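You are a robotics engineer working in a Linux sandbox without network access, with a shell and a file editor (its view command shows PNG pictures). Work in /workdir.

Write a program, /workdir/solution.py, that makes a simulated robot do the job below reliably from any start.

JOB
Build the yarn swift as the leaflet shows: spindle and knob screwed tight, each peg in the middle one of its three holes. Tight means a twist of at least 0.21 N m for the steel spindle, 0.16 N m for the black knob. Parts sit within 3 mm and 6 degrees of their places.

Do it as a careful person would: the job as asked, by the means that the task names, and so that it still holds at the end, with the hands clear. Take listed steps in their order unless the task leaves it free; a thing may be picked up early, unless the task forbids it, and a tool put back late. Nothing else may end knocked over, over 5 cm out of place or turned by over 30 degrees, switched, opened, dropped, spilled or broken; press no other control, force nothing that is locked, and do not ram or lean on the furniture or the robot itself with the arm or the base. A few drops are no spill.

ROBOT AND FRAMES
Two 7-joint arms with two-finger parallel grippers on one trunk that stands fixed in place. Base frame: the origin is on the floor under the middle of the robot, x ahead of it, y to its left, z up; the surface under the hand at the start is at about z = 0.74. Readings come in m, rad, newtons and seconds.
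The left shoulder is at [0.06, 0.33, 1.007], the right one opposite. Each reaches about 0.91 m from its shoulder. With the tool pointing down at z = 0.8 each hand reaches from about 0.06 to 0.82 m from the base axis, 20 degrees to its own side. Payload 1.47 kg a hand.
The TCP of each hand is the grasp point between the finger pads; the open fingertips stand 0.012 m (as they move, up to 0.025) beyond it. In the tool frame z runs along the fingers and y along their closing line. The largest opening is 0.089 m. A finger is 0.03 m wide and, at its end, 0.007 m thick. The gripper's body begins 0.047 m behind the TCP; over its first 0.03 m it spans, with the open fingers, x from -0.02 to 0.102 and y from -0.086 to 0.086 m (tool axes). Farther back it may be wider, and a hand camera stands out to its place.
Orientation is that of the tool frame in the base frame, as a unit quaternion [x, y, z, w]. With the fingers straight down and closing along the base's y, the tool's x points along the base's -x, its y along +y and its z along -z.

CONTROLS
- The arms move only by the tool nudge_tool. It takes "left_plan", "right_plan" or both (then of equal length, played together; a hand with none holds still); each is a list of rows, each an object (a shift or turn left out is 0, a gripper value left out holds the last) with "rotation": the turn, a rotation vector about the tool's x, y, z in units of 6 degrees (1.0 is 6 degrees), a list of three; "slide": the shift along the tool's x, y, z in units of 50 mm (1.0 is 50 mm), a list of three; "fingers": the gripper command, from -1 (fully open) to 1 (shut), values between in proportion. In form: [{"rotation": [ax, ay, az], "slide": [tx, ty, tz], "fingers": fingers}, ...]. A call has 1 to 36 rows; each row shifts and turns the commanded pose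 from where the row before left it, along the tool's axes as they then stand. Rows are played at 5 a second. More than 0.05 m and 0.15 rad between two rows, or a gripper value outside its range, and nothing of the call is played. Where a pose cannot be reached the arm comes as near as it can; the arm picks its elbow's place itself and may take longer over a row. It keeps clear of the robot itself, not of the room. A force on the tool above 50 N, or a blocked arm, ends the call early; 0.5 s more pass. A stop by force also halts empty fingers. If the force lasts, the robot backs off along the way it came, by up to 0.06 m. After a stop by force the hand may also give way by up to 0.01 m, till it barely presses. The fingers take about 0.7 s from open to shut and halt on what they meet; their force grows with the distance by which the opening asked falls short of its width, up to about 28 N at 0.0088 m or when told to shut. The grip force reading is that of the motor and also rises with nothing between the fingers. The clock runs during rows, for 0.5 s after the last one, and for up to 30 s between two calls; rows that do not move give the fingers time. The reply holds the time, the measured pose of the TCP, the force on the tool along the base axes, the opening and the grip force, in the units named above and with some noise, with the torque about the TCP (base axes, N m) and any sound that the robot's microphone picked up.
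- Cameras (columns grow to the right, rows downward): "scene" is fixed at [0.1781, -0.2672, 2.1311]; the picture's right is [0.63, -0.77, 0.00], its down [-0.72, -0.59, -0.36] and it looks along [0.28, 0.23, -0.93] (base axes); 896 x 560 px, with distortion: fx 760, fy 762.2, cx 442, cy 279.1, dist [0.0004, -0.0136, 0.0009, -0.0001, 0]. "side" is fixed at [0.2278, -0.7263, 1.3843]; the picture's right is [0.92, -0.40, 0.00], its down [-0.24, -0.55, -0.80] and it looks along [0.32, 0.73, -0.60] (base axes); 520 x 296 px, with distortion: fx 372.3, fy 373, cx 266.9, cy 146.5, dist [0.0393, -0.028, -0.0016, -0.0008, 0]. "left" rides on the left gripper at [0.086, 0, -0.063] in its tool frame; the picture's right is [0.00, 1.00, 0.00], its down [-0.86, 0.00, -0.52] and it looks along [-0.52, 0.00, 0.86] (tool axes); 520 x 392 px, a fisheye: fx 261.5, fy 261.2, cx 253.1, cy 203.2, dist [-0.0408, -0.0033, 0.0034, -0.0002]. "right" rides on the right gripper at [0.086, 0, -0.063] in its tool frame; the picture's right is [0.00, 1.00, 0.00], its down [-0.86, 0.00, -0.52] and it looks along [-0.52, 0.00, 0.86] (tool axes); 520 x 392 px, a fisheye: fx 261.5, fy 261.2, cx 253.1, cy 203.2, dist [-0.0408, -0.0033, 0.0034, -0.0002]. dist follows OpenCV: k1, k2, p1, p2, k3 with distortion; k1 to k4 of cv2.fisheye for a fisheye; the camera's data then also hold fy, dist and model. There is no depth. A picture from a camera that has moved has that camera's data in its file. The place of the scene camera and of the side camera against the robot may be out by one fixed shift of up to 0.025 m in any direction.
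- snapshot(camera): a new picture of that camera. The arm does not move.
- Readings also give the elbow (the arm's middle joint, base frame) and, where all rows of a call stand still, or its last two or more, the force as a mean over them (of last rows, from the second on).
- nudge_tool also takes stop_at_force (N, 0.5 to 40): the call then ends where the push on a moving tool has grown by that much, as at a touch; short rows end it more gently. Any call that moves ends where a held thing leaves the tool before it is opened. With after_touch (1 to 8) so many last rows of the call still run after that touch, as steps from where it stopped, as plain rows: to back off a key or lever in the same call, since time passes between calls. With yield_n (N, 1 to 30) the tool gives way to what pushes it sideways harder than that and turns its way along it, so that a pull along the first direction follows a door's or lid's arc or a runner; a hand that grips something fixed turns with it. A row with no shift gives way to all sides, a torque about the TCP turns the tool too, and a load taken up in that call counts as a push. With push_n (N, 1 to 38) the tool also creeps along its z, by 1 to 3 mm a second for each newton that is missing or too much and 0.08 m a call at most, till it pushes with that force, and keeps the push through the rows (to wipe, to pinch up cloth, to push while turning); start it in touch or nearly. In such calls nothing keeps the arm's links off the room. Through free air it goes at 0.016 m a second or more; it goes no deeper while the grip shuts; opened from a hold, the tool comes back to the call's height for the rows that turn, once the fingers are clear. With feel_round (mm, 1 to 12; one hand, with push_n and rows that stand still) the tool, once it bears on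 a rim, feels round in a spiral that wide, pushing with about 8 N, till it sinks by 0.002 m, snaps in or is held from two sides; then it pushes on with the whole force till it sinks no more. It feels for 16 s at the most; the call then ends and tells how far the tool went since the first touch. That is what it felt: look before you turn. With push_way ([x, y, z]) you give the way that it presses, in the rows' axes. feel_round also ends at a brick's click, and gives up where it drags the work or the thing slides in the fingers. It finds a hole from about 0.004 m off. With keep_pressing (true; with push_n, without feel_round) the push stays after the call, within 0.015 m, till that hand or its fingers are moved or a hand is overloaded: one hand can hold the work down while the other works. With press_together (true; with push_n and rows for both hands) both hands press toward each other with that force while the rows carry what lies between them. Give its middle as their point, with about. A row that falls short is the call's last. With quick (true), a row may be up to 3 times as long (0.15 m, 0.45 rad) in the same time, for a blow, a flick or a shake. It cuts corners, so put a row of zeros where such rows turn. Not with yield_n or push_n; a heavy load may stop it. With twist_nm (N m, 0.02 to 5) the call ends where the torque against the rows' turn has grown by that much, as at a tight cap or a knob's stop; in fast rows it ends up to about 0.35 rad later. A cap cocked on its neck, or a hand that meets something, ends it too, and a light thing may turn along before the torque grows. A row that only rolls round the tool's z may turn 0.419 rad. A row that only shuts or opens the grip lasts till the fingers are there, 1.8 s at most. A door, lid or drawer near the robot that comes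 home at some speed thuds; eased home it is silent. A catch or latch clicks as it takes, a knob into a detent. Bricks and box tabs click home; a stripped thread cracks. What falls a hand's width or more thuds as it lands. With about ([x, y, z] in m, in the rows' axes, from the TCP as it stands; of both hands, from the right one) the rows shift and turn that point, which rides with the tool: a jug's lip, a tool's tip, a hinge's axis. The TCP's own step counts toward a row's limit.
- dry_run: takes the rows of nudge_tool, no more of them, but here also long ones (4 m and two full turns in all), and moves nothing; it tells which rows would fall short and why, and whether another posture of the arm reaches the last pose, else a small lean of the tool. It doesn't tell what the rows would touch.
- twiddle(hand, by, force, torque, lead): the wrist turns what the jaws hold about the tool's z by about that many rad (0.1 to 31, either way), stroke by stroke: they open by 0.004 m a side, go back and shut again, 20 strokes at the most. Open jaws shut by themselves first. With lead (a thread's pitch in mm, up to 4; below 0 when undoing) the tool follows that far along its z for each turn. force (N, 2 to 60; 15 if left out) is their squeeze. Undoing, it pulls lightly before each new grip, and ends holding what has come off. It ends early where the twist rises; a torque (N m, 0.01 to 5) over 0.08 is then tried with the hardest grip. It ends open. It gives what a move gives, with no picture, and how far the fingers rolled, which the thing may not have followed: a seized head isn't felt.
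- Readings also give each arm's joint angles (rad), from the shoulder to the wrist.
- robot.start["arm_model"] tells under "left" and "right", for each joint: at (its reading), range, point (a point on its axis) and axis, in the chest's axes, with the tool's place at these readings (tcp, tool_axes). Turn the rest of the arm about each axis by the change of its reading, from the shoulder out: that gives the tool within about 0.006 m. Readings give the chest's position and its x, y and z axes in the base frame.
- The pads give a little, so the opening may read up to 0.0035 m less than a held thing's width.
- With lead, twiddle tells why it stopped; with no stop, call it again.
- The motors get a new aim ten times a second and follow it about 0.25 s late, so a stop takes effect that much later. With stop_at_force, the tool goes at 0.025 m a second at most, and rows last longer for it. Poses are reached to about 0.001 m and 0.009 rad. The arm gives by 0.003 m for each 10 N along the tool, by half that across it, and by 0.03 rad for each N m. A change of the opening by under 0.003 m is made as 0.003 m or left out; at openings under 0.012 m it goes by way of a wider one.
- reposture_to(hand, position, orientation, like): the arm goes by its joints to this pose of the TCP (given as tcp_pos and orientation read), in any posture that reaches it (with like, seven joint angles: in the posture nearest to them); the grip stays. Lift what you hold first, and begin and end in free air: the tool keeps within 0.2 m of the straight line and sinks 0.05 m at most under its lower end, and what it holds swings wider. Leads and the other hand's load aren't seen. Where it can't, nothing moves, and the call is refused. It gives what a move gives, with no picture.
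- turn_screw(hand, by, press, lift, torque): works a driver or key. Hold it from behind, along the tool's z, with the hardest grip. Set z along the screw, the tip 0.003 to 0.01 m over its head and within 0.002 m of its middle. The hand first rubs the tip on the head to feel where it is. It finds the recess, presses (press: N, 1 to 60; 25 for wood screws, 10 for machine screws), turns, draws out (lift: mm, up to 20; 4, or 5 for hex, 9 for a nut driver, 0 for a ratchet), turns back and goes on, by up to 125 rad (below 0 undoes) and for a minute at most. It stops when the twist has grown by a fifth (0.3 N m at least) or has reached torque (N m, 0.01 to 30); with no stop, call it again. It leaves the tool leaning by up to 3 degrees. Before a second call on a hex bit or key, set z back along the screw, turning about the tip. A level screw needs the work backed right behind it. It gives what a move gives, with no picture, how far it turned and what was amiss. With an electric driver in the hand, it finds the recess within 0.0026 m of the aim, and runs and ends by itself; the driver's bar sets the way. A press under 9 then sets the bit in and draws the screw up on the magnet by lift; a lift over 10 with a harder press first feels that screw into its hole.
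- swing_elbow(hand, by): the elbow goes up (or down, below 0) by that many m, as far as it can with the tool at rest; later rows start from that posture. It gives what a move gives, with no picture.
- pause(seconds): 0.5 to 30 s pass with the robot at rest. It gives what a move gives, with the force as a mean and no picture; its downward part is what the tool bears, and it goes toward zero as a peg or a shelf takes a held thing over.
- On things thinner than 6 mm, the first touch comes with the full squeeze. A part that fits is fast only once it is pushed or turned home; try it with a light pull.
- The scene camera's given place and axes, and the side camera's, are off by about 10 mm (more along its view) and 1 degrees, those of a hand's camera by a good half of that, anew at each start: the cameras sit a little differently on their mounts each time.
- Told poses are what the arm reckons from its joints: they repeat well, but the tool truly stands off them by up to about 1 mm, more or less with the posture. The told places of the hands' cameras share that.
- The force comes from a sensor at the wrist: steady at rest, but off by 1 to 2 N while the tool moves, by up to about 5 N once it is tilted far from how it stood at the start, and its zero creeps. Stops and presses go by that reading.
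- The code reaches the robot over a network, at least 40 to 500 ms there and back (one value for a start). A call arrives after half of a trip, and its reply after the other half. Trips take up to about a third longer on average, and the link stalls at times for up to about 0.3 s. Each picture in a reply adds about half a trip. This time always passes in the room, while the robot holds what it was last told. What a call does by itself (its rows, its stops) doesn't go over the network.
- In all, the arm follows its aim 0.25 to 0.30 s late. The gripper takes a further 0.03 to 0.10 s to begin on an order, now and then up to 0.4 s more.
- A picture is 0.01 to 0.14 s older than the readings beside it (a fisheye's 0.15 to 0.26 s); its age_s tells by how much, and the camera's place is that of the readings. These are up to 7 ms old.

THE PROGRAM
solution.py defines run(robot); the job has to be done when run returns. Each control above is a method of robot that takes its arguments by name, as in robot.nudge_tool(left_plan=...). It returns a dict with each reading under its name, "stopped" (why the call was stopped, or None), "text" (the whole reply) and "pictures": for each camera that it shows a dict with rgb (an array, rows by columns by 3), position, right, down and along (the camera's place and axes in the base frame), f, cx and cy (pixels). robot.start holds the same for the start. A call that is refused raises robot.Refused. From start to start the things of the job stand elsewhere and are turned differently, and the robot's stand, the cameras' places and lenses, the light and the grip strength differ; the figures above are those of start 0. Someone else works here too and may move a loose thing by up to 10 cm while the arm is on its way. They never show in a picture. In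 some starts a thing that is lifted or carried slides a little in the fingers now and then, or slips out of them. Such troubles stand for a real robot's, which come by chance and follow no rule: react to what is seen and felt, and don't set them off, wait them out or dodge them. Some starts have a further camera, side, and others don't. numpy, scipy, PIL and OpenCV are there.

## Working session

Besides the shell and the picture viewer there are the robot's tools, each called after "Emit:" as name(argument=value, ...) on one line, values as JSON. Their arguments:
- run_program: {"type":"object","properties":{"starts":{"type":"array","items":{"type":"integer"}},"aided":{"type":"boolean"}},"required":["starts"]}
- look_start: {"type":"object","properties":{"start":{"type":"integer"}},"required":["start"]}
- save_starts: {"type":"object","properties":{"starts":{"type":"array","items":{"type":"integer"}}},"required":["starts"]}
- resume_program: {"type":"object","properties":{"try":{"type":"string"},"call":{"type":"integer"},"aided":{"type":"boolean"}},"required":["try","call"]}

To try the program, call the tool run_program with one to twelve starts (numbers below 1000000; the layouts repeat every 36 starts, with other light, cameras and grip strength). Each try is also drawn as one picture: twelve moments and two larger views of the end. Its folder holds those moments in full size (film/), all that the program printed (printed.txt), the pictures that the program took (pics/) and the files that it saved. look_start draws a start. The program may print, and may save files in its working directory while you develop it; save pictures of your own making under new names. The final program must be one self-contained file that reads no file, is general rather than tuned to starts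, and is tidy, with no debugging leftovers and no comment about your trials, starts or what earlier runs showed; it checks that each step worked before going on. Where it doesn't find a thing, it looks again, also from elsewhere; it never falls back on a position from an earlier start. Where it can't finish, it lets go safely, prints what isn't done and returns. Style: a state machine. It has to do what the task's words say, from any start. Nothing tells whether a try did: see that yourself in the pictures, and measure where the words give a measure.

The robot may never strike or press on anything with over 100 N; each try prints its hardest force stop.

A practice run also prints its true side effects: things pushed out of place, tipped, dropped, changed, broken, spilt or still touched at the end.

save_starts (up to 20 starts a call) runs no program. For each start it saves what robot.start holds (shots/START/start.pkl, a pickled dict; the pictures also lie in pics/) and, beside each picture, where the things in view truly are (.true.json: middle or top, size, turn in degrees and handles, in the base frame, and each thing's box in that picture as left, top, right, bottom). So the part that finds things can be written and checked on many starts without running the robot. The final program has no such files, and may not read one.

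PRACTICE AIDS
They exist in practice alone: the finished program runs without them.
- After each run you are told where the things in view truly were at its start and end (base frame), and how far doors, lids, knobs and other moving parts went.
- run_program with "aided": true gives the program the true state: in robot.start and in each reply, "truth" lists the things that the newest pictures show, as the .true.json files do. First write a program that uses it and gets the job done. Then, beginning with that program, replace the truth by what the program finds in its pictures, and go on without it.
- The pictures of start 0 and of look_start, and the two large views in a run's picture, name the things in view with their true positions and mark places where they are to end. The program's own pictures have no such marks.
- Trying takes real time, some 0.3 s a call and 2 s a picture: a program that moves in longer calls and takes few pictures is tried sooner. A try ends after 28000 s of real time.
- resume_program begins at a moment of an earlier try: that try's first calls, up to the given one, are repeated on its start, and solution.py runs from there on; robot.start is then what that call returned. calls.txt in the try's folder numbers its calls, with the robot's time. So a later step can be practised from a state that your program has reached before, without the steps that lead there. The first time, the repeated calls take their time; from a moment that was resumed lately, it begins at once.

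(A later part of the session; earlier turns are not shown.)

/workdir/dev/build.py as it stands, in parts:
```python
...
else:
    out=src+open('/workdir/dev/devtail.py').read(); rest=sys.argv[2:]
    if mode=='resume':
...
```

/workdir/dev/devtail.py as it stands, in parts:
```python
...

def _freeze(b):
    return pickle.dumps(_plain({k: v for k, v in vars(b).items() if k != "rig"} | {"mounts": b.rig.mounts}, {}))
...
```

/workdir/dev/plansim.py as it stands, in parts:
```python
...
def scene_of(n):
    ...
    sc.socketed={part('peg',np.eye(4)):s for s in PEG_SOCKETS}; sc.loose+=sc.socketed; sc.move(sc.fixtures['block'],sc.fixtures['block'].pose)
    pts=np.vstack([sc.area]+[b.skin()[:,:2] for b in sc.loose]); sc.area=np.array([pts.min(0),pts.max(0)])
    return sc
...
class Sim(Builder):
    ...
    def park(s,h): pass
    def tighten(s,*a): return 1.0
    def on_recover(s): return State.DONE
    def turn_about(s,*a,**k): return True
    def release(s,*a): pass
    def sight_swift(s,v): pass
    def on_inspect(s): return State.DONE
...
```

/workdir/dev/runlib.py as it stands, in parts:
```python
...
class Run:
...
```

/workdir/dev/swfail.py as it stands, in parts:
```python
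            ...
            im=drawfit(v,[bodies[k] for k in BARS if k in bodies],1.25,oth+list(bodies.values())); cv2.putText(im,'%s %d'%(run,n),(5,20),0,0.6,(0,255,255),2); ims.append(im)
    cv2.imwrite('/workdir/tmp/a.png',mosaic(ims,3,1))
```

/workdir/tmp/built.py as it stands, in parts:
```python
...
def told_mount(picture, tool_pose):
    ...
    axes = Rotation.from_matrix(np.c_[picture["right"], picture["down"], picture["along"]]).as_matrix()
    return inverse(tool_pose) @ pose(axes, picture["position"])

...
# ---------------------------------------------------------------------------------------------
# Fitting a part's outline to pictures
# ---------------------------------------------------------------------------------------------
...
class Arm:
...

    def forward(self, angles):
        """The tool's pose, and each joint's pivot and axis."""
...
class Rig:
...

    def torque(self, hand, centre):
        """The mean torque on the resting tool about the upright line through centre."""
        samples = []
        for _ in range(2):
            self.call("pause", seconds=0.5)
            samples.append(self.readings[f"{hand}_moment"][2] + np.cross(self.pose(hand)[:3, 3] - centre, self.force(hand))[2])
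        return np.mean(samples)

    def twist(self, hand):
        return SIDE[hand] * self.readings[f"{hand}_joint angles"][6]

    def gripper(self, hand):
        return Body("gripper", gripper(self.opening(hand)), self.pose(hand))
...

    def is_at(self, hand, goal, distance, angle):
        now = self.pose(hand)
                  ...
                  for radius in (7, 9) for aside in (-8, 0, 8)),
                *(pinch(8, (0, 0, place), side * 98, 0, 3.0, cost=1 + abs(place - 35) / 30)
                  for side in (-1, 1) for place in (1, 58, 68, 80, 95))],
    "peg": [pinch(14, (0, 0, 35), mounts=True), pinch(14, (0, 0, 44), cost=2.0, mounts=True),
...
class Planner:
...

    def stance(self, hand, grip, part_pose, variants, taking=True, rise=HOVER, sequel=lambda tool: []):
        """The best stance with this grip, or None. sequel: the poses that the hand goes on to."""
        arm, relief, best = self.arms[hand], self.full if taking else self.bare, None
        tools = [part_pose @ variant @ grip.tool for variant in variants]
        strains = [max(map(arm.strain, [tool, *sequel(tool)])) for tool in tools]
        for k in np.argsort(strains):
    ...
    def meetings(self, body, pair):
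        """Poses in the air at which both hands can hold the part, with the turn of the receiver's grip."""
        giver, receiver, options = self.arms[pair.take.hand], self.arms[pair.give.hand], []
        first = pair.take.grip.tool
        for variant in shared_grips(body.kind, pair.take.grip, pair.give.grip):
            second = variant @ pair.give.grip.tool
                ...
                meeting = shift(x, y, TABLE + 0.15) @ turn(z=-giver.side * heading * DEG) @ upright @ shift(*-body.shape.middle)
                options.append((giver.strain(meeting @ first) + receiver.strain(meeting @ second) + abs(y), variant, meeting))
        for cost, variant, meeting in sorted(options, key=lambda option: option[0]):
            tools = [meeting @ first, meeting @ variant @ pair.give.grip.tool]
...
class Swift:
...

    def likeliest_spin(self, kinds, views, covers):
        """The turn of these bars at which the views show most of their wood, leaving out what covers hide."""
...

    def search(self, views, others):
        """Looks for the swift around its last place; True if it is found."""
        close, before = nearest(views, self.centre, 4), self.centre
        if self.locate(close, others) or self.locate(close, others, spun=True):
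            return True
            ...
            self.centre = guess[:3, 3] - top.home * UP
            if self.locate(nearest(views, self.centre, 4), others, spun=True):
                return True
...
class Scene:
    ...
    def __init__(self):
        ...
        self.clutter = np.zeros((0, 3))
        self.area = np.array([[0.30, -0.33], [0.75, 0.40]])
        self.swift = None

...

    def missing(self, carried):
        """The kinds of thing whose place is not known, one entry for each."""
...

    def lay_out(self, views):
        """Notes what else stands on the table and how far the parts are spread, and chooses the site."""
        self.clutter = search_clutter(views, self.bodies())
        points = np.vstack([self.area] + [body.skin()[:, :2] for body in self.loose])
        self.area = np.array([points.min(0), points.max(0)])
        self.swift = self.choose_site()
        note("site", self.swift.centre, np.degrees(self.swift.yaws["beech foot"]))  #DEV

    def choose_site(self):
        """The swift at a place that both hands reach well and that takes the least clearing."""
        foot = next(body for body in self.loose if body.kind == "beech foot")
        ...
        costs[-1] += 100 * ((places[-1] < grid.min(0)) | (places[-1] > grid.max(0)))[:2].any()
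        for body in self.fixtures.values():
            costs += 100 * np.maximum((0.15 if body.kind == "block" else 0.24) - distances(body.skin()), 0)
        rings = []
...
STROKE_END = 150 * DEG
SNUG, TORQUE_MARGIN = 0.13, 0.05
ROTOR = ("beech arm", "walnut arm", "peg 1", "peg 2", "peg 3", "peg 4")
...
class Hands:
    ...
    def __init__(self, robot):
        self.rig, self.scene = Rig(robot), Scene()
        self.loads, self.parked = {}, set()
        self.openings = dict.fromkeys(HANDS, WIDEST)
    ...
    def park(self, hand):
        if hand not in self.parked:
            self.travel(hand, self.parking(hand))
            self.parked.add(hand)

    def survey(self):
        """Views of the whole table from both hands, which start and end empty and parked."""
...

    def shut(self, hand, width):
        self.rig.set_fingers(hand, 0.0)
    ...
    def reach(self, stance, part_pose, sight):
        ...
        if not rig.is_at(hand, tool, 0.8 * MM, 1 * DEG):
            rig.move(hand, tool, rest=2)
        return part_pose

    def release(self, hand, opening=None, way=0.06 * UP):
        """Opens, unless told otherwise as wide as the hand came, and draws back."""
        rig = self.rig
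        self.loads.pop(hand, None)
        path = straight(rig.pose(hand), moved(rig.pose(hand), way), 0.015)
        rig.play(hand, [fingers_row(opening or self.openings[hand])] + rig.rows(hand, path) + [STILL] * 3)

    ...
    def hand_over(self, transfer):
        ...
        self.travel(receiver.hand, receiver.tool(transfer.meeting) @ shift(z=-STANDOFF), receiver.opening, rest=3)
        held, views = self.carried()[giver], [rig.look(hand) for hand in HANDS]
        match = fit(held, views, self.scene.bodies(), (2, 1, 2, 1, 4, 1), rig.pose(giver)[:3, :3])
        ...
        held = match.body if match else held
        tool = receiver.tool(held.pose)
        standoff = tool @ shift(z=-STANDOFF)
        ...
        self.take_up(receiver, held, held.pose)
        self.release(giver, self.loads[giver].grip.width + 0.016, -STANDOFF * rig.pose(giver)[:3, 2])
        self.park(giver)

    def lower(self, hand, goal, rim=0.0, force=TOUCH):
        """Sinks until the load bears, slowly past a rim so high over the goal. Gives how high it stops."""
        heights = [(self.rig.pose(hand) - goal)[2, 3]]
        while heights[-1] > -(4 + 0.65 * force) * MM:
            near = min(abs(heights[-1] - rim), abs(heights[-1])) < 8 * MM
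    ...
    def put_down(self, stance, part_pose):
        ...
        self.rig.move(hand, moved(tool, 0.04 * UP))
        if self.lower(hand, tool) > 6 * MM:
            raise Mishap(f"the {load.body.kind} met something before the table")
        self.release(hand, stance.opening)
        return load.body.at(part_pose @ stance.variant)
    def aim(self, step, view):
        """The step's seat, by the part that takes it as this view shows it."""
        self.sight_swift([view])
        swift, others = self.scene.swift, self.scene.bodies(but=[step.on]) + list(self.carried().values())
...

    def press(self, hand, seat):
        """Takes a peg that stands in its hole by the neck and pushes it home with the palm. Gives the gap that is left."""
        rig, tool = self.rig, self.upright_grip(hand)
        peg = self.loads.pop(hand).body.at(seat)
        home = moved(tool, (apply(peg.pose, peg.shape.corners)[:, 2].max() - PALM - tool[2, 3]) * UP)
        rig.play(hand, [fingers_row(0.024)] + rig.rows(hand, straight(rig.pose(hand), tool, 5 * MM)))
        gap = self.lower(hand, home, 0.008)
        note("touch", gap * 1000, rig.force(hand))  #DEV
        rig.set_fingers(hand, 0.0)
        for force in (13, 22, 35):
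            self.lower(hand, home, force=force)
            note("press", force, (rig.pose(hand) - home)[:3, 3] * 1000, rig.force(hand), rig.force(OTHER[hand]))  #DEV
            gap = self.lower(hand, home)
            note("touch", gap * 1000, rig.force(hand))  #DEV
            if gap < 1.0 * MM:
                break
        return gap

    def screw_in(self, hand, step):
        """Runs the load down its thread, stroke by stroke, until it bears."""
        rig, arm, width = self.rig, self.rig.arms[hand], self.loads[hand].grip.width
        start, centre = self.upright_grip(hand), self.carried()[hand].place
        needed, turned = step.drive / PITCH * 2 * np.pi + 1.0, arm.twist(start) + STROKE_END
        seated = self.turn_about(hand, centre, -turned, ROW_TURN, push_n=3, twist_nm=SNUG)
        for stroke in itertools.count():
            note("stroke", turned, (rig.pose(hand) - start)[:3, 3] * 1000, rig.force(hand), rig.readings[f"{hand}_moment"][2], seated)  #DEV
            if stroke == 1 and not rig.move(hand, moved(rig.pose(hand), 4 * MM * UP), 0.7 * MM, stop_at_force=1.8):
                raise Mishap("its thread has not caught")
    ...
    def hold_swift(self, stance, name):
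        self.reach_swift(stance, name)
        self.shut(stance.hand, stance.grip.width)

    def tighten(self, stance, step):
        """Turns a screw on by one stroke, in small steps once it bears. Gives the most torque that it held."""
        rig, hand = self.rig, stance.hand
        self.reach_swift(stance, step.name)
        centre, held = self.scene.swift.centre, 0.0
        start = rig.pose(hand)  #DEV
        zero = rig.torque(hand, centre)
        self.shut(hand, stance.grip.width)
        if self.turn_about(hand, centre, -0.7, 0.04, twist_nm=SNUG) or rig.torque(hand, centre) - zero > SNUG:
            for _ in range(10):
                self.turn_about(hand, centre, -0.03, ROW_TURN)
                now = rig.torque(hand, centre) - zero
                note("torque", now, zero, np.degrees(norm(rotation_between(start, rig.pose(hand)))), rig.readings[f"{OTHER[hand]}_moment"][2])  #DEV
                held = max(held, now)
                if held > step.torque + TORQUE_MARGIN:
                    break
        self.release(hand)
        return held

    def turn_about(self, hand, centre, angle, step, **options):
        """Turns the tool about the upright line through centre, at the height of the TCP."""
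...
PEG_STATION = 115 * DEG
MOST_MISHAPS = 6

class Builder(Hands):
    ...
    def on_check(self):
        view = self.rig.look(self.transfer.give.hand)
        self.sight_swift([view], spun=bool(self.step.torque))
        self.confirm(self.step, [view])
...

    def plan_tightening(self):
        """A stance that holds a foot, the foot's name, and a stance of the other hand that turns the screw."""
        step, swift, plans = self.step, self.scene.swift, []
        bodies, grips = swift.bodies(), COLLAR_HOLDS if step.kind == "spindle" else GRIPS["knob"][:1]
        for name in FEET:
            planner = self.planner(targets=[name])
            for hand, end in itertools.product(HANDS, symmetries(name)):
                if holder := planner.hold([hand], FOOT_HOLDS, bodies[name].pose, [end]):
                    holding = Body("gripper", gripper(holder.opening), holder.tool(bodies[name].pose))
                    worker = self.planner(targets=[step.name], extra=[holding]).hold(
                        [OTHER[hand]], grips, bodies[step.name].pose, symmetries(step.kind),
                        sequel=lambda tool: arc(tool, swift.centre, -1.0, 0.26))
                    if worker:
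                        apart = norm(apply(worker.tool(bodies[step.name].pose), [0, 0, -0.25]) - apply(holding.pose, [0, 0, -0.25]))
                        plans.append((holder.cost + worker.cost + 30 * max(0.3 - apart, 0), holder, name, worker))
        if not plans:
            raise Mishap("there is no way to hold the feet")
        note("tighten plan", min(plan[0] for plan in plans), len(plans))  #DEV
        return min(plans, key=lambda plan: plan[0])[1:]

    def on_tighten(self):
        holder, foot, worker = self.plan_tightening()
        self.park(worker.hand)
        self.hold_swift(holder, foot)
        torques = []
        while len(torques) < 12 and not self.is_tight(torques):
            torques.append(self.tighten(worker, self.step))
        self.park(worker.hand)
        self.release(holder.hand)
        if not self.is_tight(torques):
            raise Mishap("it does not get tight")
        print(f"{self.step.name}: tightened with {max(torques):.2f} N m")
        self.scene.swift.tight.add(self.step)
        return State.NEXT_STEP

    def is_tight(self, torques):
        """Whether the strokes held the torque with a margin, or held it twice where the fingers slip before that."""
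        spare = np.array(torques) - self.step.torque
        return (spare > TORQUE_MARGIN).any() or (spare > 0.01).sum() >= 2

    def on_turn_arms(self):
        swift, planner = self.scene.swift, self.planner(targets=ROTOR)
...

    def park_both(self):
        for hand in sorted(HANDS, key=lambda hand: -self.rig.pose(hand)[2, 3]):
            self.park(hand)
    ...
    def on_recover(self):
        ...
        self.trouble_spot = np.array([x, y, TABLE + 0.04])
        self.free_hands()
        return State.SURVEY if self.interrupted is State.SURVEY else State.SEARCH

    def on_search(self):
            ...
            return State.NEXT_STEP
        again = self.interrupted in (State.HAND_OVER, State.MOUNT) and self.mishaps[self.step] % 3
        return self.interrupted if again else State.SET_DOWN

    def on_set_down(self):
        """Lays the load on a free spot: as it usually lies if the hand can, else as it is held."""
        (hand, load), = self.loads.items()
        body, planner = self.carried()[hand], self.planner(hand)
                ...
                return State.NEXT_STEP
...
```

```bash
cd /workdir; cat > tmp/q2.py <<'E'
import sys; sys.path.insert(0,'/workdir/dev')
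from runlib import *
R=Run('025_start1'); n=[m[0] for m in R.marks if m[1]=='TIGHTEN'][0]; b=R.builder(n); sw=b.scene.swift
bodies=sw.bodies(); pl=b.planner(targets=['spindle']); g=COLLAR_HOLDS[0]
holding=Body('gripper',gripper(0.06),bodies['walnut foot'].pose@FOOT_HOLDS[0].tool); print(holding.place)
pl2=b.planner(targets=['spindle'],extra=[holding])
for v in symmetries('spindle',30):
    t=bodies['spindle'].pose@v@g.tool; w=apply(t,[0,0,-0.25])-sw.centre
    print('wrist at %4.0f'%np.degrees(bearing(w)),'shut',pl.bare.crowding(t,g.width),'open',[pl.full.crowding(t,g.width+p) for p in (0.03,0.016,0.008)],'with holder',pl2.bare.crowding(t,g.width),pl2.full.crowding(t,g.width+0.016),'gap %.0f'%(holding.distance(apply(t,gripper(0.05).skin)).min()*1000),*['%s %.1f/%d'%(h,b.rig.arms[h].strain(t),b.rig.arms[h].reaches(t)) for h in HANDS], *[(s.round(1) if (s:=b.rig.arms['right'].solve(t)) is not None else None,)])
E
python3 tmp/q2.py | sed 's/  */ /g'
```

```text
[0.523 0.074 0.771]
wrist at 10 shut 0.0 open [0.3, 1.0, 4.0] with holder inf inf gap 5 left 8.0/0 right inf/0 (None,)
wrist at 40 shut 0.0 open [0.3, 1.0, 4.0] with holder inf inf gap -12 left 3.3/1 right inf/0 (None,)
wrist at 70 shut 0.0 open [1.0, 1.0, 4.0] with holder inf inf gap -26 left 2.2/1 right 8.6/0 (None,)
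wrist at 100 shut 0.0 open [0.3, 1.0, 4.0] with holder inf inf gap -32 left 1.8/1 right 3.8/1 (array([ 0.9, 0.9, -0.1, 1.3, -0.5, 1.4, 2.4]),)
wrist at 130 shut 0.0 open [0.3, 1.0, 4.0] with holder inf inf gap -30 left 1.7/1 right 2.4/1 (array([ 0.9, 0.7, -0.2, 1.7, -0.7, 1. , 2.2]),)
wrist at 160 shut 0.0 open [0.3, 1.0, 4.0] with holder inf inf gap -14 left 1.7/1 right 1.9/1 (array([ 1. , 0.5, -0.3, 2.1, -1.1, 0.5, 2.1]),)
wrist at -170 shut 0.0 open [0.3, 1.0, 4.0] with holder inf inf gap 4 left 1.8/1 right 1.6/1 (array([ 1.5, 0.7, -1.1, 2.2, -1. , -0.3, 1.7]),)
wrist at -140 shut 0.0 open [1.0, 1.0, 4.0] with holder inf inf gap 7 left 2.3/1 right 1.6/1 (array([ 0.1, 0.5, 0.5, 2.4, 0.3, -0.4, -0.5]),)
wrist at -110 shut 0.0 open [0.3, 1.0, 4.0] with holder inf inf gap 3 left 3.5/1 right 1.7/1 (array([ 0. , 0.5, 0.5, 2.1, 1.3, 0.3, -2. ]),)
wrist at -80 shut 0.0 open [0.3, 1.0, 4.0] with holder 4.0 2.0 gap 6 left 8.4/0 right 2.1/1 (array([ 0.2, 0.6, 0.2, 1.9, 0.9, 0.8, -2.1]),)
wrist at -50 shut 0.0 open [0.3, 1.0, 4.0] with holder inf inf gap 3 left inf/0 right 3.0/1 (array([ 0.2, 0.8, 0.1, 1.5, 0.6, 1.2, -2.3]),)
wrist at -20 shut 0.0 open [0.3, 1.0, 4.0] with holder inf inf gap 6 left inf/0 right 6.1/1 (array([ 0.3, 1.1, 0.1, 1. , 0.4, 1.7, -2.5]),)
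```

```bash
cd /workdir; cat > tmp/q3.py <<'E'
import sys; sys.path.insert(0,'/workdir/dev')
from plansim import *
ims=[]
for n in range(36):
    st=TR.start(n); p=st['pictures']['scene']; sc=scene_of(n)
    xs,ys=np.arange(1.05,0.1,-0.005),np.arange(0.75,-0.7,-0.005)
    P=np.dstack([*np.meshgrid(xs,ys,indexing='ij'),np.full((len(xs),len(ys)),TABLE)])
    q=(P-p['position'])@np.c_[p['right'],p['down'],p['along']]
    uv=q[...,:2]/q[...,2:]*p['f']+[p['cx'],p['cy']]
    im=np.ascontiguousarray(sample(np.asarray(p['rgb']),uv)[...,::-1])
    pts=np.vstack([b.skin()[:,:2] for b in sc.loose+[sc.fixtures['block']]]); lo,hi=pts.min(0),pts.max(0)
    f=lambda v:(int((0.75-v[1])/0.005),int((1.05-v[0])/0.005))
    cv2.rectangle(im,f(lo),f(hi),(0,0,255),1); cv2.putText(im,str(n),(3,14),0,0.5,(0,255,255),2); ims.append(im)
cv2.imwrite('tmp/a.png',np.vstack([np.hstack(ims[i:i+6]) for i in range(0,36,6)]))
E
python3 tmp/q3.py
```

```text
(no output)
```

View /workdir/tmp/a.png

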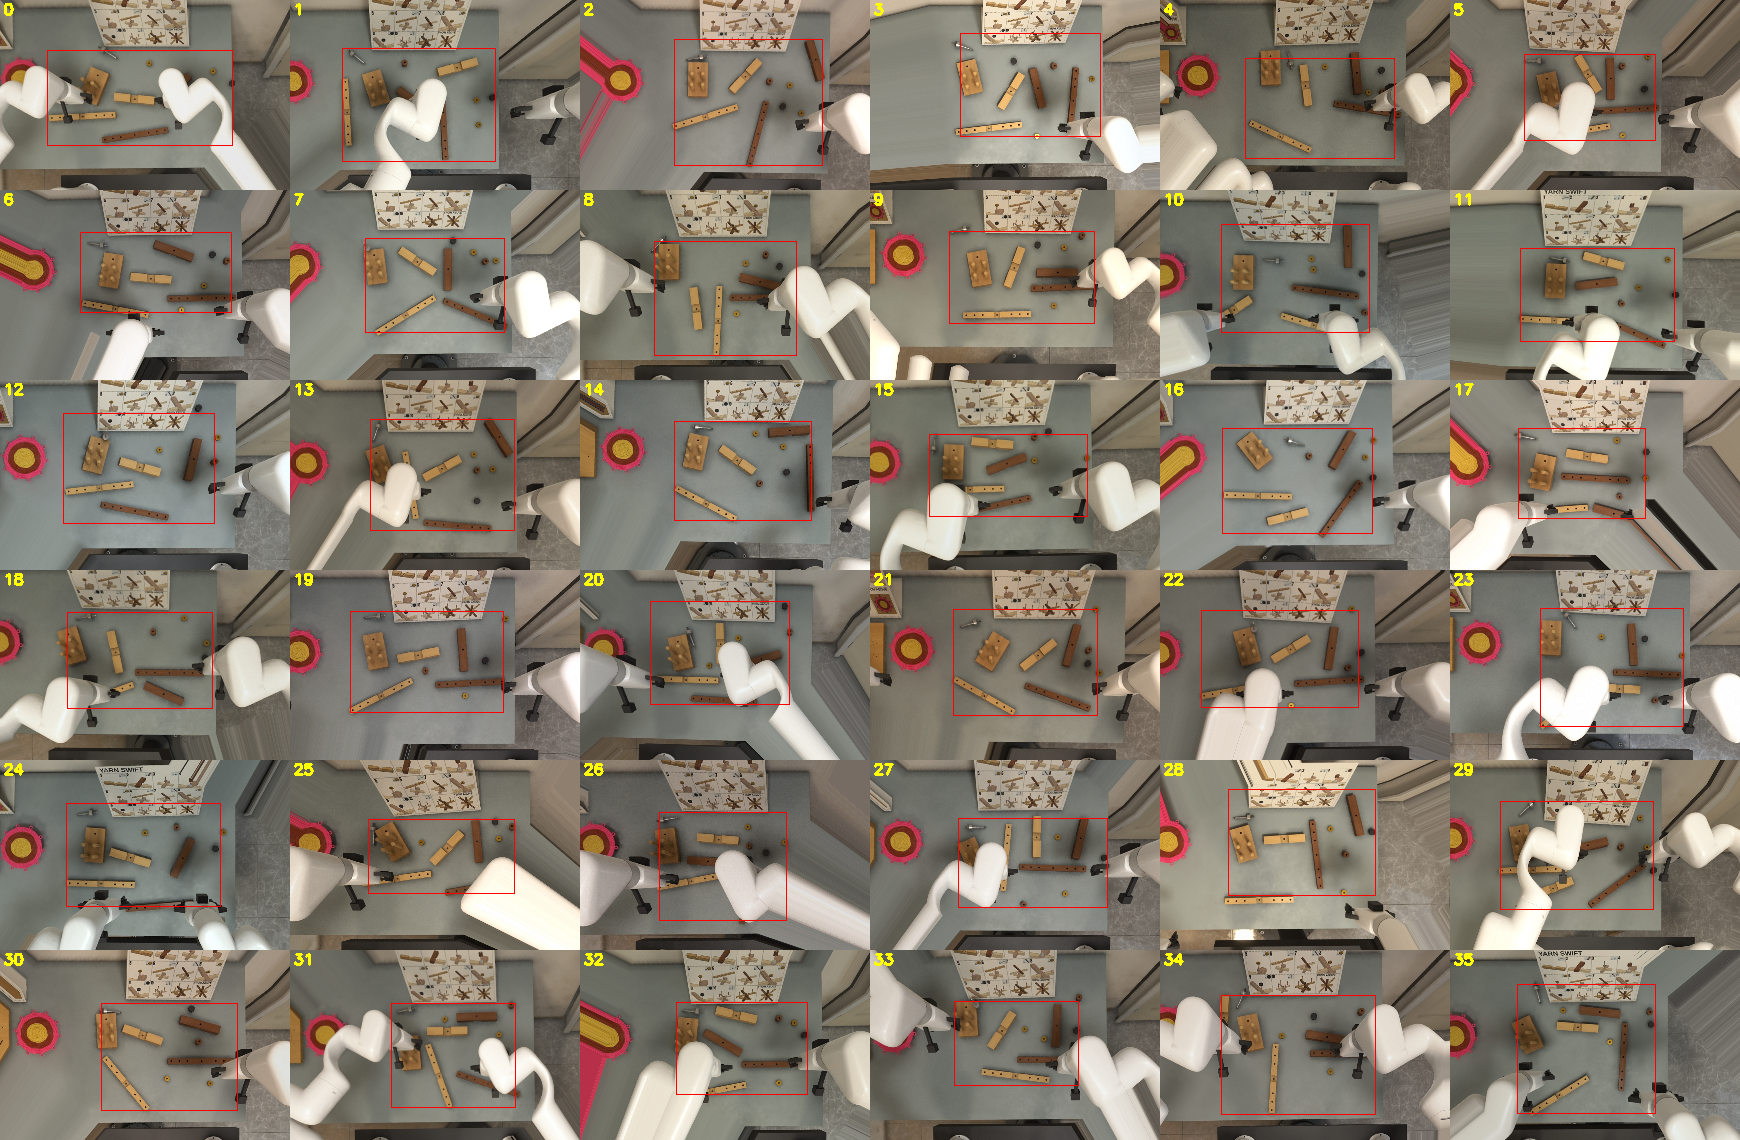

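```bash
cd /workdir; cp -r src tmp/src_ctx6; cat > tmp/p1.py <<'E'
import sys; sys.path.insert(0,'/workdir/dev')
from sub import *
# --- arms
sub(A,'''    def forward(self, angles):''','''    def span(self, tool):
        """Points on the way from the shoulder to the wrist, seen from above."""
        return np.linspace(self.pivots[0], apply(tool, [0, 0, -0.25]), 24)[:, :2]

    def forward(self, angles):''')
between(A,'    def torque(self, hand, centre):','    def gripper(self, hand):','''    def torque(self, hand, centre):
        """The torque on the tool about the upright line through centre."""
        return self.readings[f"{hand}_moment"][2] + np.cross(self.pose(hand)[:3, 3] - centre, self.force(hand))[2]

    def has_drifted(self, hand):
        """Whether the arm's posture is far from the usual one for its pose."""
        usual = self.arms[hand].solve(self.pose(hand))
        return usual is not None and np.abs(usual - self.readings[f"{hand}_joint angles"]).max() > 0.8

''')
sub(A,'''    def is_at(self''','''    def shift_both(self, places, step, **options):
        """Shifts both hands together, each to its place."""
        ways = {hand: places[hand] - self.pose(hand)[:3, 3] for hand in HANDS}
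        shares = np.linspace(0, 1, int(max(map(norm, ways.values())) / step) + 2)[1:]
        return self.call("nudge_tool", **options, **{
            f"{hand}_plan": self.rows(hand, [moved(self.pose(hand), share * way) for share in shares]) + [STILL] * 2
            for hand, way in ways.items()})

    def is_at(self''')
# --- plan
sub(P,'''pinch(8, (0, 0, place), side * 98, 0, 3.0, cost=1 + abs(place - 35) / 30)
                  for side in (-1, 1) for place in (1, 58, 68, 80, 95))],''','''pinch(8, (0, 0, place), side * 98, 0, depth, cost=1 + abs(place - 35) / 30)
                  for side in (-1, 1) for place, depth in ((3, 10), (58, 6), (68, 5), (80, 4), (95, 3)))],''')
sub(P,'''                options.append((giver.strain(meeting @ first) + receiver.strain(meeting @ second) + abs(y), variant, meeting))
''','''                strain = giver.strain(meeting @ first) + receiver.strain(meeting @ second)
                options.append((strain + abs(y) + 5 * abs(first[:3, 1] @ second[:3, 1]), variant, meeting))
''')
sub(P,'''        """Poses in the air at which both hands can hold the part, with the turn of the receiver's grip."""''','''        """Poses in the air at which both hands can hold the part, with the turn of the receiver's grip.

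        Crossed closing lines come first, since each pair of pads then squares the part for the other.
        """''')
# --- scene
between(S,'    def likeliest_spin(','    def search(self, views, others):','''    def likeliest_spin(self, kinds, views):
        """The turn of these bars at which the views show most of their wood."""
        angles, bodies = np.arange(-90, 90, 2) * DEG, self.bodies()
        covers = [bodies[kind] for kind in ARMS if kind in bodies and kind not in kinds]
        merit = -np.abs(angles)
        for body, view in itertools.product([bodies[kind] for kind in kinds], views):
            skin = body.skin()
            top = skin[skin[:, 2] > skin[:, 2].max() - MM][::2]
            points = np.array([apply(turned_about(np.eye(4), self.centre, angle), top) for angle in angles])
            pixels = view.pixels(points)
            wood = sample(view.materials[body.shape.material] * view.open, pixels) * view.shows(pixels)
            for cover in covers:
                wood *= np.isinf(cover.cast(view.eye, unit(points - view.eye).reshape(-1, 3))).reshape(wood.shape)
            merit += wood.sum(1)
        return angles[merit.argmax()]

    def fit_cross(self, kinds, views, others):
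        """The best fit of the arms or of the feet, which may have spun since they were seen."""
        def attempt(angle):
            first, *riders = [bodies[kind].at(turned_about(bodies[kind].pose, self.centre, angle)) for kind in kinds]
            return fit(first, views, others + [bodies[name] for name in bodies if name not in kinds], LYING, riders=riders)

        bodies = self.bodies()
        match = attempt(0.0)
        return match if match.share > 0.7 else max(match, attempt(self.likeliest_spin(kinds, views)), key=lambda m: m.share)

    def locate(self, views, others):
        """Refits the swift to the views. True if they bear it out."""
        before, matches = (self.centre, dict(self.yaws)), []
        for kinds in filter(None, ([kind for kind in cross if STEP[kind] in self.fitted] for cross in (ARMS, FEET))):
            matches.append(match := self.fit_cross(kinds, views, others))
            note("cross", kinds[0], match.share, match.count, match.shown)  #DEV
            if match.share > 0.3 and match.count >= 12:
                self.spin(kinds, wrap(bearing(match.body.pose[:3, 0]) - self.yaws[kinds[0]]))
            if good := list(filter(None, matches)):
                self.centre = np.r_[np.average([m.body.place[:2] for m in good], 0, [m.count for m in good]), TABLE]
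        if not any(matches) or any(match.refuted for match in matches):
            self.centre, self.yaws = before
            return False
        for kind in (kind for kind in BARS if STEP[kind] in self.fitted):
            bodies = self.bodies()
            if match := fit(bodies[kind], views, others + list(bodies.values()), (1, 1, 0, 0, 0, 1.5), reaches=(5, 3, 3)):
                self.yaws[kind] = bearing(match.body.pose[:3, 0])
        return True

''')
sub(S,"if self.locate(close, others) or self.locate(close, others, spun=True):","if self.locate(close, others):")
sub(S,"self.locate(nearest(views, self.centre, 4), others, spun=True)","self.locate(nearest(views, self.centre, 4), others)")
sub(S,"        self.area = np.array([[0.30, -0.33], [0.75, 0.40]])\n        self.swift = None","        self.area = self.swift = None")
between(S,'    def lay_out(','        self.swift = self.choose_site()','''    def lay_out(self, views):
        """Notes what else stands on the table, and chooses the site.

        The table is taken to reach as far as the parts lie, and on the left as far as anything stands.
        """
        self.clutter = search_clutter(views, self.bodies())
        points = np.vstack([body.skin()[:, :2] for body in self.loose + [self.fixtures["block"]]])
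        self.area = np.array([points.min(0) + [0.0, 0.015], points.max(0)])
        self.area[1, 1] = self.clutter[:, 1].max(initial=self.area[1, 1])
''')
sub(S,'''        for body in self.fixtures.values():
            costs += 100''','''        costs += 30 * np.maximum(self.area[0] + 0.1 - places[:, :2], 0).sum(1)
        for body in self.fixtures.values():
            costs += 100''')
# --- skills
sub(K,"SNUG, TORQUE_MARGIN = 0.13, 0.05","SNUG, HARDEST_TWIST = 0.13, 0.36\nGIVE = 0.3 * MM")
sub(K,"        self.loads, self.parked = {}, set()","        self.loads, self.anchors, self.parked = {}, {}, set()")
sub(K,'''            self.travel(hand, self.parking(hand))
''','''            self.travel(hand, self.parking(hand))
            if self.rig.has_drifted(hand):
                self.rig.reposture(hand, self.parking(hand))
''')
between(K,'    def sight_swift(','    def shut(self','''    def sight_swift(self, views):
        swift = self.scene.swift
        before = swift.centre  #DEV
        swift.lost = not swift.locate(views, self.scene.around_swift() + list(self.carried().values()))
        note("swift", (swift.centre - before) * 1000, np.degrees(list(swift.yaws.values())))  #DEV
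        if swift.lost:
            raise Mishap("the swift is not where it was")

    def fit_slid(self, hand, views, spread):
        """The best fit of the part in the hand, from wherever it may have slid or tipped between the pads."""
        tool, held = self.rig.pose(hand), self.carried()[hand]
        down = unit(tool[2, 1] * tool[:3, 1] - UP)
        axes = np.c_[np.cross(tool[:3, 1], down), tool[:3, 1], down]
        guesses = [held.at(moved(tool @ turn(y=tip * DEG), drop * MM * down) @ self.loads[hand].body.pose)
                   for drop in (0, 4, 8, 13, 18) for tip in ((0, -6, 6, -14, 14) if held.shape.radius > 0.03 else (0,))]
        return max((fit(guess, views, self.scene.bodies(), spread, axes, (6, 4, 3, 3)) for guess in guesses),
                   key=lambda slid: slid.share * slid.count ** 0.25 - 0.5 * norm(rotation_between(held.pose, slid.body.pose)))

    def update_load(self, hand, match):
        tool, held = self.rig.pose(hand), self.carried()[hand]  #DEV
        truth_note(self.rig, match.body)  #DEV
        note("load", (match.body.middle - held.middle) @ tool[:3, :3] * 1000, np.degrees(rotation_between(held.pose, match.body.pose)), match.share, match.count)  #DEV
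        if match:
            self.loads[hand].body.pose = inverse(self.rig.pose(hand)) @ match.body.pose
        elif match.shown > 20:
            raise Mishap(f"the {match.body.kind} is askew in the fingers")

    def sight_load(self, hand, view):
        """Refits the part in the hand to the view of that hand's camera."""
        held = self.carried()[hand]
        match = fit(held, [view], self.scene.bodies(), (0.8, 0.2, 0.1, 0.2, 0.4, 0.2), view.tool[:3, :3], (5, 4, 3, 3))
        if not match or norm(match.body.middle - held.middle) > 1.6 * MM:
            slid = self.fit_slid(hand, [view], (0.3, 0.2, 4, 0.2, 3, 0.2))
            note("slid?", match.share, match.count, (match.body.middle - held.middle) @ view.tool[:3, :3] * 1000, slid.share, slid.count)  #DEV
            match = slid if slid.share > match.share - 0.03 else match
        self.update_load(hand, match)

    def measure_load(self, hand):
        """Refits the part in the hand to the views of both cameras, which face it from two sides."""
        match = self.fit_slid(hand, [self.rig.look(each) for each in HANDS], (4, 0.5, 4, 0.5, 4, 0.5))
        note("measure", match.share, match.count, match.shown)  #DEV
        if match:
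            self.update_load(hand, match)

    def examine_load(self, hand):
        """Shows the part in the hand to the other hand's camera."""
        viewer, place = OTHER[hand], np.array([0.45, 0.0, TABLE])
        holding = moved(pointing_down(-SIDE[hand] * 115 * DEG), place + 0.05 * UP)
        viewing = moved(pointing_down(SIDE[hand] * 110 * DEG, 35 * DEG), place) @ shift(0.042, 0, -0.091)
        points = np.vstack([apply(holding, self.outline_points(hand)), apply(viewing, gripper(WIDEST).skin)])
        lift = (self.planner().bare.rise(points) + 0.03) * UP
        self.park(viewer)
        self.travel(hand, moved(holding, lift))
        self.travel(viewer, moved(viewing, lift), WIDEST, rest=3)
        self.measure_load(hand)
        self.park(viewer)

''')
sub(K,'''            rig.move(hand, tool, rest=2)
        return part_pose''','''            rig.move(hand, tool, rest=2)
        if not rig.is_at(hand, tool, 3 * MM, 3 * DEG):
            raise Mishap(f"the {hand} hand did not get down to the part")
        return part_pose''')
sub(K,'''        self.loads.pop(hand, None)
''','''        self.loads.pop(hand, None)
        self.anchors.pop(hand, None)
''')
between(K,'        held, views = self.carried()[giver]','        tool = receiver.tool(held.pose)','''        self.measure_load(giver)
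        held = self.carried()[giver]
''')
sub(K,'''rig.pose(giver)[:3, 2])
        self.park(giver)''','''rig.pose(giver)[:3, 2])
        self.measure_load(receiver.hand)
        self.park(giver)''')
sub(K,'''        heights = [(self.rig.pose(hand) - goal)[2, 3]]
''','''        self.steady()
        heights = [(self.rig.pose(hand) - goal)[2, 3]]
''')
sub(K,'''    def lower(self''','''    def steady(self):
        """Takes a hand that holds the swift back to its pose; it gives way at each touch of the other."""
        for hand, anchor in self.anchors.items():
            if not self.rig.is_at(hand, anchor, 0.7 * MM, 1 * DEG):
                self.rig.move(hand, anchor, 2 * MM, rest=1)

    def lower(self''')
sub(K,'''        if self.lower(hand, tool) > 6 * MM:
            raise Mishap(f"the {load.body.kind} met something before the table")
''','''        gap = self.lower(hand, tool)
        note("put", gap * 1000)  #DEV
        if not -4.5 * MM < gap < 6 * MM:
            self.scene.avoid(load.body.at(goal))
            raise Mishap(f"the {load.body.kind} does not come to rest on the table there")
''')
between(K,'    def press(self','    def screw_in(','''    def press(self, hand, seat):
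        """Takes a peg that stands in its hole by the neck and pushes it home with the palm. Gives the gap that is left.

        The other hand bears down on the arm's far end in step, so that the arm stays level.
        """
        rig, holder, tool = self.rig, OTHER[hand], self.upright_grip(hand)
        peg = self.loads.pop(hand).body.at(seat)
        home = moved(tool, (apply(peg.pose, peg.shape.corners)[:, 2].max() - PALM - tool[2, 3]) * UP)

        def feel():
            rig.play(hand, [fingers_row(0.026)] + rig.rows(hand, straight(rig.pose(hand), tool, 5 * MM)))
            return self.lower(hand, home, 0.008)

        gap = feel()
        note("touch", gap * 1000)  #DEV
        for force in (12, 22, 32):
            rig.set_fingers(hand, 0.0)
            rig.shift_both({hand: home[:3, 3] - force * GIVE * UP, holder: self.anchors[holder][:3, 3] - 0.6 * force * GIVE * UP},
                           1.5 * MM, stop_at_force=38)
            note("press", force, (rig.pose(hand) - home)[:3, 3] * 1000, (rig.pose(holder) - self.anchors[holder])[2, 3] * 1000, rig.force(hand), rig.force(holder))  #DEV
            gap = feel()
            note("touch", gap * 1000)  #DEV
            if gap < 0.6 * MM:
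                break
        return gap

''')
sub(K,'''        self.shut(stance.hand, stance.grip.width)

''','''        self.shut(stance.hand, stance.grip.width)
        self.anchors[stance.hand] = self.rig.pose(stance.hand)

''')
between(K,'    def tighten(self','    def turn_about(','''    def tighten(self, stance, step):
        """Turns a screw on, stroke by stroke, until two strokes end with a twist to spare. Gives the lesser of the best two."""
        rig, hand, twists = self.rig, stance.hand, [0.0, 0.0]
        self.reach_swift(stance, step.name)
        centre, start = self.scene.swift.centre, rig.pose(hand)
        zero = rig.torque(hand, centre)
        for _ in range(8):
            self.shut(hand, stance.grip.width)
            if self.turn_about(hand, centre, -TIGHTENING_STROKE, 0.04, twist_nm=HARDEST_TWIST):
                twists.append(0.8 * HARDEST_TWIST)
            else:
                twists.append(rig.torque(hand, centre) - zero)
            note("torque", twists[-1], zero, np.degrees(norm(rotation_between(start, rig.pose(hand)))), yaw_note(rig, hand))  #DEV
            if sorted(twists)[-2] > AMPLE_TWIST:
                break
            rig.play(hand, [fingers_row(stance.opening)] + rig.rows(hand, straight(rig.pose(hand), start, 5 * MM)) + [STILL])
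        self.release(hand)
        return sorted(twists)[-2]

''')
sub(K,"SNUG, HARDEST_TWIST = 0.13, 0.36","TIGHTENING_STROKE = 0.8\nSNUG, AMPLE_TWIST, HARDEST_TWIST = 0.13, 0.235, 0.36")
sub(S,'''    def missing(self''','''    def avoid(self, body):
        """Keeps the place of this body free from now on."""
        self.clutter = np.vstack([self.clutter, body.skin()])

    def missing(self''')
# --- machine
sub(M,"MOST_MISHAPS = 6","MOST_MISHAPS = 9")
sub(M,"self.sight_swift([view], spun=bool(self.step.torque))","self.sight_swift([view])")
between(M,'    def plan_tightening(','    def on_turn_arms(','''    def plan_tightening(self):
        """A stance that holds a foot, the foot's name, and a stance of the other hand that turns the screw."""
        step, swift, arms, holds, best = self.step, self.scene.swift, self.rig.arms, [], (np.inf,)
        bodies, grips = swift.bodies(), COLLAR_HOLDS if step.kind == "spindle" else GRIPS["knob"][:1]
        for name in FEET:
            planner = self.planner(targets=[name])
            holds += [(holder, name) for hand, grip, end in itertools.product(HANDS, FOOT_HOLDS, symmetries(name))
                      if (holder := planner.stance(hand, grip, bodies[name].pose, [end]))]
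        for holder, name in sorted(holds, key=lambda hold: hold[0].cost):
            if holder.cost + 2.0 > best[0]:
                break
            holding = Body("gripper", gripper(holder.opening), holder.tool(bodies[name].pose))
            beside = cKDTree(arms[holder.hand].span(holding.pose))
            hand = OTHER[holder.hand]
            worker = self.planner(targets=[step.name], extra=[holding]).hold(
                [hand], grips, bodies[step.name].pose, symmetries(step.kind),
                sequel=lambda tool: arc(tool, swift.centre, -TIGHTENING_STROKE, 0.27),
                penalty=lambda tool: 30 * max(0.28 - beside.query(arms[hand].span(tool))[0].min(), 0))
            if worker and holder.cost + worker.cost < best[0]:
                best = holder.cost + worker.cost, holder, name, worker
        if len(best) == 1:
            raise Mishap("there is no way to hold the feet")
        note("tighten plan", best[0], len(holds))  #DEV
        return best[1:]

    def on_tighten(self):
        holder, foot, worker = self.plan_tightening()
        self.park(worker.hand)
        self.hold_swift(holder, foot)
        twist = self.tighten(worker, self.step)
        self.park(worker.hand)
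        self.release(holder.hand)
        if twist < self.step.torque:
            raise Mishap("it does not get tight")
        print(f"{self.step.name}: tightened with {twist:.2f} N m")
        self.scene.swift.tight.add(self.step)
        return State.NEXT_STEP

''')
sub(P,'''    def stance(self, hand, grip, part_pose, variants, taking=True, rise=HOVER, sequel=lambda tool: []):
        """The best stance with this grip, or None. sequel: the poses that the hand goes on to."""''','''    def stance(self, hand, grip, part_pose, variants, taking=True, rise=HOVER, sequel=lambda tool: [], penalty=lambda tool: 0):
        """The best stance with this grip, or None. sequel: the poses that the hand goes on to; penalty: a further cost."""''')
sub(P,"strains = [max(map(arm.strain, [tool, *sequel(tool)])) for tool in tools]","strains = [max(arm.strain(each) + penalty(each) for each in [tool, *sequel(tool)]) for tool in tools]")
sub(M,'''        self.free_hands()
        return State.SURVEY if''','''        self.free_hands()
        self.park_both(but=self.loads)
        return State.SURVEY if''')
sub(M,'''    def park_both(self):
        for hand in sorted(HANDS, key''','''    def park_both(self, but=()):
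        for hand in sorted(set(HANDS) - set(but), key''')
sub(M,'''        again = self.interrupted in (State.HAND_OVER, State.MOUNT) and self.mishaps[self.step] % 3
        return self.interrupted if again else State.SET_DOWN
''','''        (hand, load), = self.loads.items()
        if self.interrupted not in (State.HAND_OVER, State.MOUNT) or self.mishaps[self.step] % 3 == 0:
            return State.SET_DOWN
        if self.interrupted is State.MOUNT and load.body.kind not in BARS:
            self.examine_load(hand)
        return self.interrupted
''')
sub('/workdir/dev/devtail.py','def _freeze','''def yaw_note(rig, hand):
    if "truth" not in rig.readings: return ""
    T = rig.robot.snapshot(camera=hand)["truth"]
    return " ".join("%s=%.0f" % (t["name"].split()[-1][:4], t["yaw"]) for t in T if any(k in t["name"] for k in ("spindle", "knob", "walnut foot")))


def _freeze''')
sub('/workdir/dev/plansim.py',"    pts=np.vstack([sc.area]+[b.skin()[:,:2] for b in sc.loose]); sc.area=np.array([pts.min(0),pts.max(0)])","    pts=np.vstack([b.skin()[:,:2] for b in sc.loose+[sc.fixtures['block']]]); sc.area=np.array([pts.min(0)+[0,0.015],pts.max(0)]); sc.area[1,1]=max(sc.area[1,1],0.45)")
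sub('/workdir/dev/plansim.py',"    def tighten(s,*a): return 1.0","    def tighten(s,*a): return 1.0\n    def steady(s): pass")
E
python3 tmp/p1.py; grep -n "rig.twist\|\.twist(hand" src/*.py; python3 dev/build.py dev; cat dev/lib.py | head -30; cat dev/swfail.py
```

```text
2484 lines
import sys,pickle,glob,time,types; sys.path.insert(0,'/workdir/dev')
from mosaic import mosaic
_src=''.join(open(f).read() for f in sorted(glob.glob('/workdir/src/[a-z]_*.py')))+open('/workdir/dev/devtail.py').read()
open('/workdir/tmp/built.py','w').write(_src); sys.path.insert(0,'/workdir/tmp')
from built import *
np.set_printoptions(precision=3,suppress=True,linewidth=170)
def tool(r,h): return pose(Rotation.from_quat(r[h+'_orientation']).as_matrix(),r[h+'_tcp_pos'])
def mkview(e,mounts=None):
    return View(e[2],e[1],told_mount(e[2],tool(e[3],e[1])) if mounts is None else mounts[e[1]],[Body('gripper',gripper(e[3][h+'_gripper_width']),tool(e[3],h)) for h in HANDS])
NAMES={'wooden spacer':'spacer','brass bearing ring':'ring','steel spindle':'spindle','black knob':'knob','peg block':'block','wooden peg':'peg'}
def truths(L):
    out=[]
    for e in L:
        for t in e[4] or []:
            if 'centre' in t and not any(o[0]==NAMES.get(t['name'],t['name']) and norm(o[1]-t['centre'])<0.01 for o in out): out.append((NAMES.get(t['name'],t['name']),np.array(t['centre']),t['yaw'],t['tilt']))
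    return out
def drawfit(view,bodies,s=1.5,others=None,gamma=0.8):
    im=cv2.resize(np.uint8(255*(view.rgb[...,::-1]/255)**gamma),None,fx=s,fy=s,interpolation=cv2.INTER_CUBIC)
    for b in bodies:
        t=trace(view,b,[o for o in (others if others is not None else bodies) if o is not b],3)
        if not t: continue
        px=view.pixels(apply(b.pose,t.points)); m=t.misses(b.pose)
        for p,f,d in zip(px,t.found,m):
            cv2.circle(im,tuple(int(v) for v in ((p+.5)*s-.5)*16),14,(0,255,0) if f and abs(d)<1 else (0,255,255) if f and abs(d)<1.8 else (0,0,255),-1,cv2.LINE_AA,4)
    return im
from runlib import *
import re
def cases(run, only_fail=True):
    R=Run(run); L=open(f'/workdir/runs/{run}/notes.txt').read().splitlines()
    for l in L:
        m=re.match(r'\s+(\d+) swift \[.*?\] (\S+)',l)
        if m and (m[2]=='None' or not only_fail): yield R,int(m[1]),m[2]
def carried_at(R,b,n):
    b.rig.readings=R.readings(n); return list(b.carried().values())
if __name__=='__main__':
    ims=[]
    for run in sys.argv[1:]:
        seen=set()
        for R,n,_ in cases(run):
            b=R.builder(n-1); key=(b.step.name)
            if key in seen: continue
            seen.add(key)
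            v=R.view(n); sw=b.scene.swift; oth=b.scene.around_swift()+carried_at(R,b,n); bodies=sw.bodies(); out=[]
            for k in BARS:
                if k in bodies:
                    m=fit(bodies[k],[v],oth+list(bodies.values()),(1,1,0,0,0,6),reaches=(10,6,4,3,3)); out.append('%s %.2f/%d/%d'%(k,m.share,m.count,m.shown))
            print(run,n,b.step.name,out)
            im=drawfit(v,[bodies[k] for k in BARS if k in bodies],1.25,oth+list(bodies.values())); cv2.putText(im,'%s %d'%(run,n),(5,20),0,0.6,(0,255,255),2); ims.append(im)
    cv2.imwrite('/workdir/tmp/a.png',mosaic(ims,3,1))
```

```bash
cd /workdir; cat > dev/t40.py <<'E'
from swfail import *
for run in sys.argv[1:]:
    out=[]; t0=time.time(); k=0; errs=[]
    for R,n,old in cases(run,False):
        if R.log[n-1][0]!='snapshot': continue
        b=R.builder(n-1); sw=b.scene.swift
        if not sw.fitted: continue
        b.rig.readings=R.readings(n); v=R.view(n); DEV['notes'].clear()
        ok=sw.locate([v],b.scene.around_swift()+list(b.carried().values())); k+=1
        e=[]
        for kind in BARS:
            for t in R.truth(n,kind):
                if STEP[kind] in sw.fitted: e.append((norm(np.array(t['centre'])[:2]-sw.centre[:2])*1000,abs(np.degrees(wrap(t['yaw']*DEG-sw.yaws[kind],np.pi)))))
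        e=np.max(e,0) if e else [0,0]; errs.append(e)
        if not ok or e[0]>3 or e[1]>2 or old=='None': print(' ',n,b.step.name,'old',old,'new',ok,np.round(e,1),[x.split('cross ')[1] for x in DEV['notes']])
    print(run,k,'%.1f s each'%((time.time()-t0)/k),np.mean(errs,0).round(2))
E
python3 dev/t40.py 025_start2 025_start3 025_start4 025_start7 | cut -c1-170
```

```text
  404 knob old 0.88 new True [3.  0.8] ['beech arm 0.98 366 373', 'beech foot 0.87 116 125']
  457 knob old None new False [0.6 9.3] ['beech arm 0.28 231 447', 'beech foot 0.80 118 135']
  576 peg 1 old 0.82 new True [1.  2.7] ['beech arm 0.81 198 223', 'beech foot 0.60 58 71']
  585 peg 2 old 0.89 new True [ 0.4 89.5] ['beech arm 0.71 43 49', 'beech foot 1.00 55 55']
  620 peg 3 old 0.96 new True [ 1.1 89.4] ['beech arm 0.99 46 47', 'beech foot 0.97 50 51']
  653 peg 4 old 0.94 new True [ 1.6 89.9] ['beech arm 0.84 40 46', 'beech foot 0.52 39 62']
025_start2 55 0.2 s each [1.36 5.58]
  305 knob old None new True [0.4 0.6] ['beech arm 0.86 304 328', 'beech foot 0.74 73 86']
  449 peg 3 old 0.94 new True [ 1.2 89.5] ['beech arm 0.86 79 86', 'beech foot 0.89 66 71']
  482 peg 4 old 0.98 new True [ 1.8 88.4] ['beech arm 0.95 102 105', 'beech foot 0.98 71 72']
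  519 peg 1 old 0.98 new True [ 0.8 89.9] ['beech arm 0.96 83 85', 'beech foot 0.94 67 70']
025_start3 52 0.2 s each [0.74 5.55]
  525 knob old None new True [1.8 0.6] ['beech arm 0.99 397 399', 'beech foot 0.90 98 107']
  585 knob old None new True [0.8 0.5] ['beech arm 0.84 357 385', 'beech foot 0.78 100 116']
  647 knob old None new True [1.1 0.4] ['beech arm 1.00 397 398', 'beech foot 0.92 98 105']
  706 knob old None new True [0.8 0.6] ['beech arm 0.87 307 331', 'beech foot 1.00 85 86']
  767 knob old None new True [0.8 0.7] ['beech arm 0.99 397 400', 'beech foot 0.95 100 106']
  1059 peg 2 old None new True [0.2 1. ] ['beech arm 0.89 102 107', 'beech foot 0.92 80 84']
  1084 peg 1 old None new True [1.4 0.2] ['beech arm 0.87 247 280', 'beech foot 0.64 39 50']
  1097 peg 1 old None new True [0.4 0.3] ['beech arm 0.98 280 284', 'beech foot 0.68 44 54']
  1163 peg 3 old 0.99 new True [ 0.7 89.4] ['beech arm 1.00 78 79', 'beech foot 0.99 74 75']
  1197 peg 4 old 0.92 new True [ 1.4 88.3] ['beech arm 0.92 92 98', 'beech foot 1.00 75 75']
025_start4 89 0.3 s each [0.84 2.4 ]
  339 knob old None new True [1.1 0.9] ['beech arm 0.96 389 404', 'beech foot 0.91 112 122']
  402 knob old None new True [0.6 0.5] ['beech arm 0.97 435 447', 'beech foot 0.79 107 123']
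  465 knob old None new True [0.5 0.5] ['beech arm 0.97 387 400', 'beech foot 0.83 106 123']
  527 knob old None new True [0.4 0.4] ['beech arm 0.96 386 402', 'beech foot 0.77 103 120']
  628 knob old None new True [0.7 0.4] ['beech arm 0.94 383 399', 'beech foot 0.88 105 114']
  691 knob old None new True [0.4 0.5] ['beech arm 0.96 388 403', 'beech foot 0.81 105 123']
  779 peg 1 old 0.87 new True [ 0.8 90. ] ['beech arm 0.66 48 56', 'beech foot 0.87 75 83']
  791 peg 1 old None new True [0.8 0.7] ['beech arm 0.98 215 218', 'beech foot 0.37 49 107']
  804 peg 1 old None new True [0.6 0.6] ['beech arm 0.98 216 220', 'beech foot 0.38 50 107']
  840 peg 2 old 0.78 new True [ 0.4 89.4] ['beech arm 0.45 46 61', 'beech foot 0.94 85 89']
  852 peg 2 old None new True [1.  1.4] ['beech arm 0.96 201 209', 'beech foot 0.43 56 108']
  865 peg 2 old None new True [0.1 0.7] ['beech arm 1.00 213 214', 'beech foot 0.43 57 108']
  898 peg 3 old 0.88 new True [ 0.8 89.9] ['beech arm 0.71 45 57', 'beech foot 0.93 94 101']
  910 peg 3 old None new True [1.2 1.2] ['beech arm 0.97 187 190', 'beech foot 0.39 52 107']
025_start7 87 0.3 s each [0.7  3.58]
```

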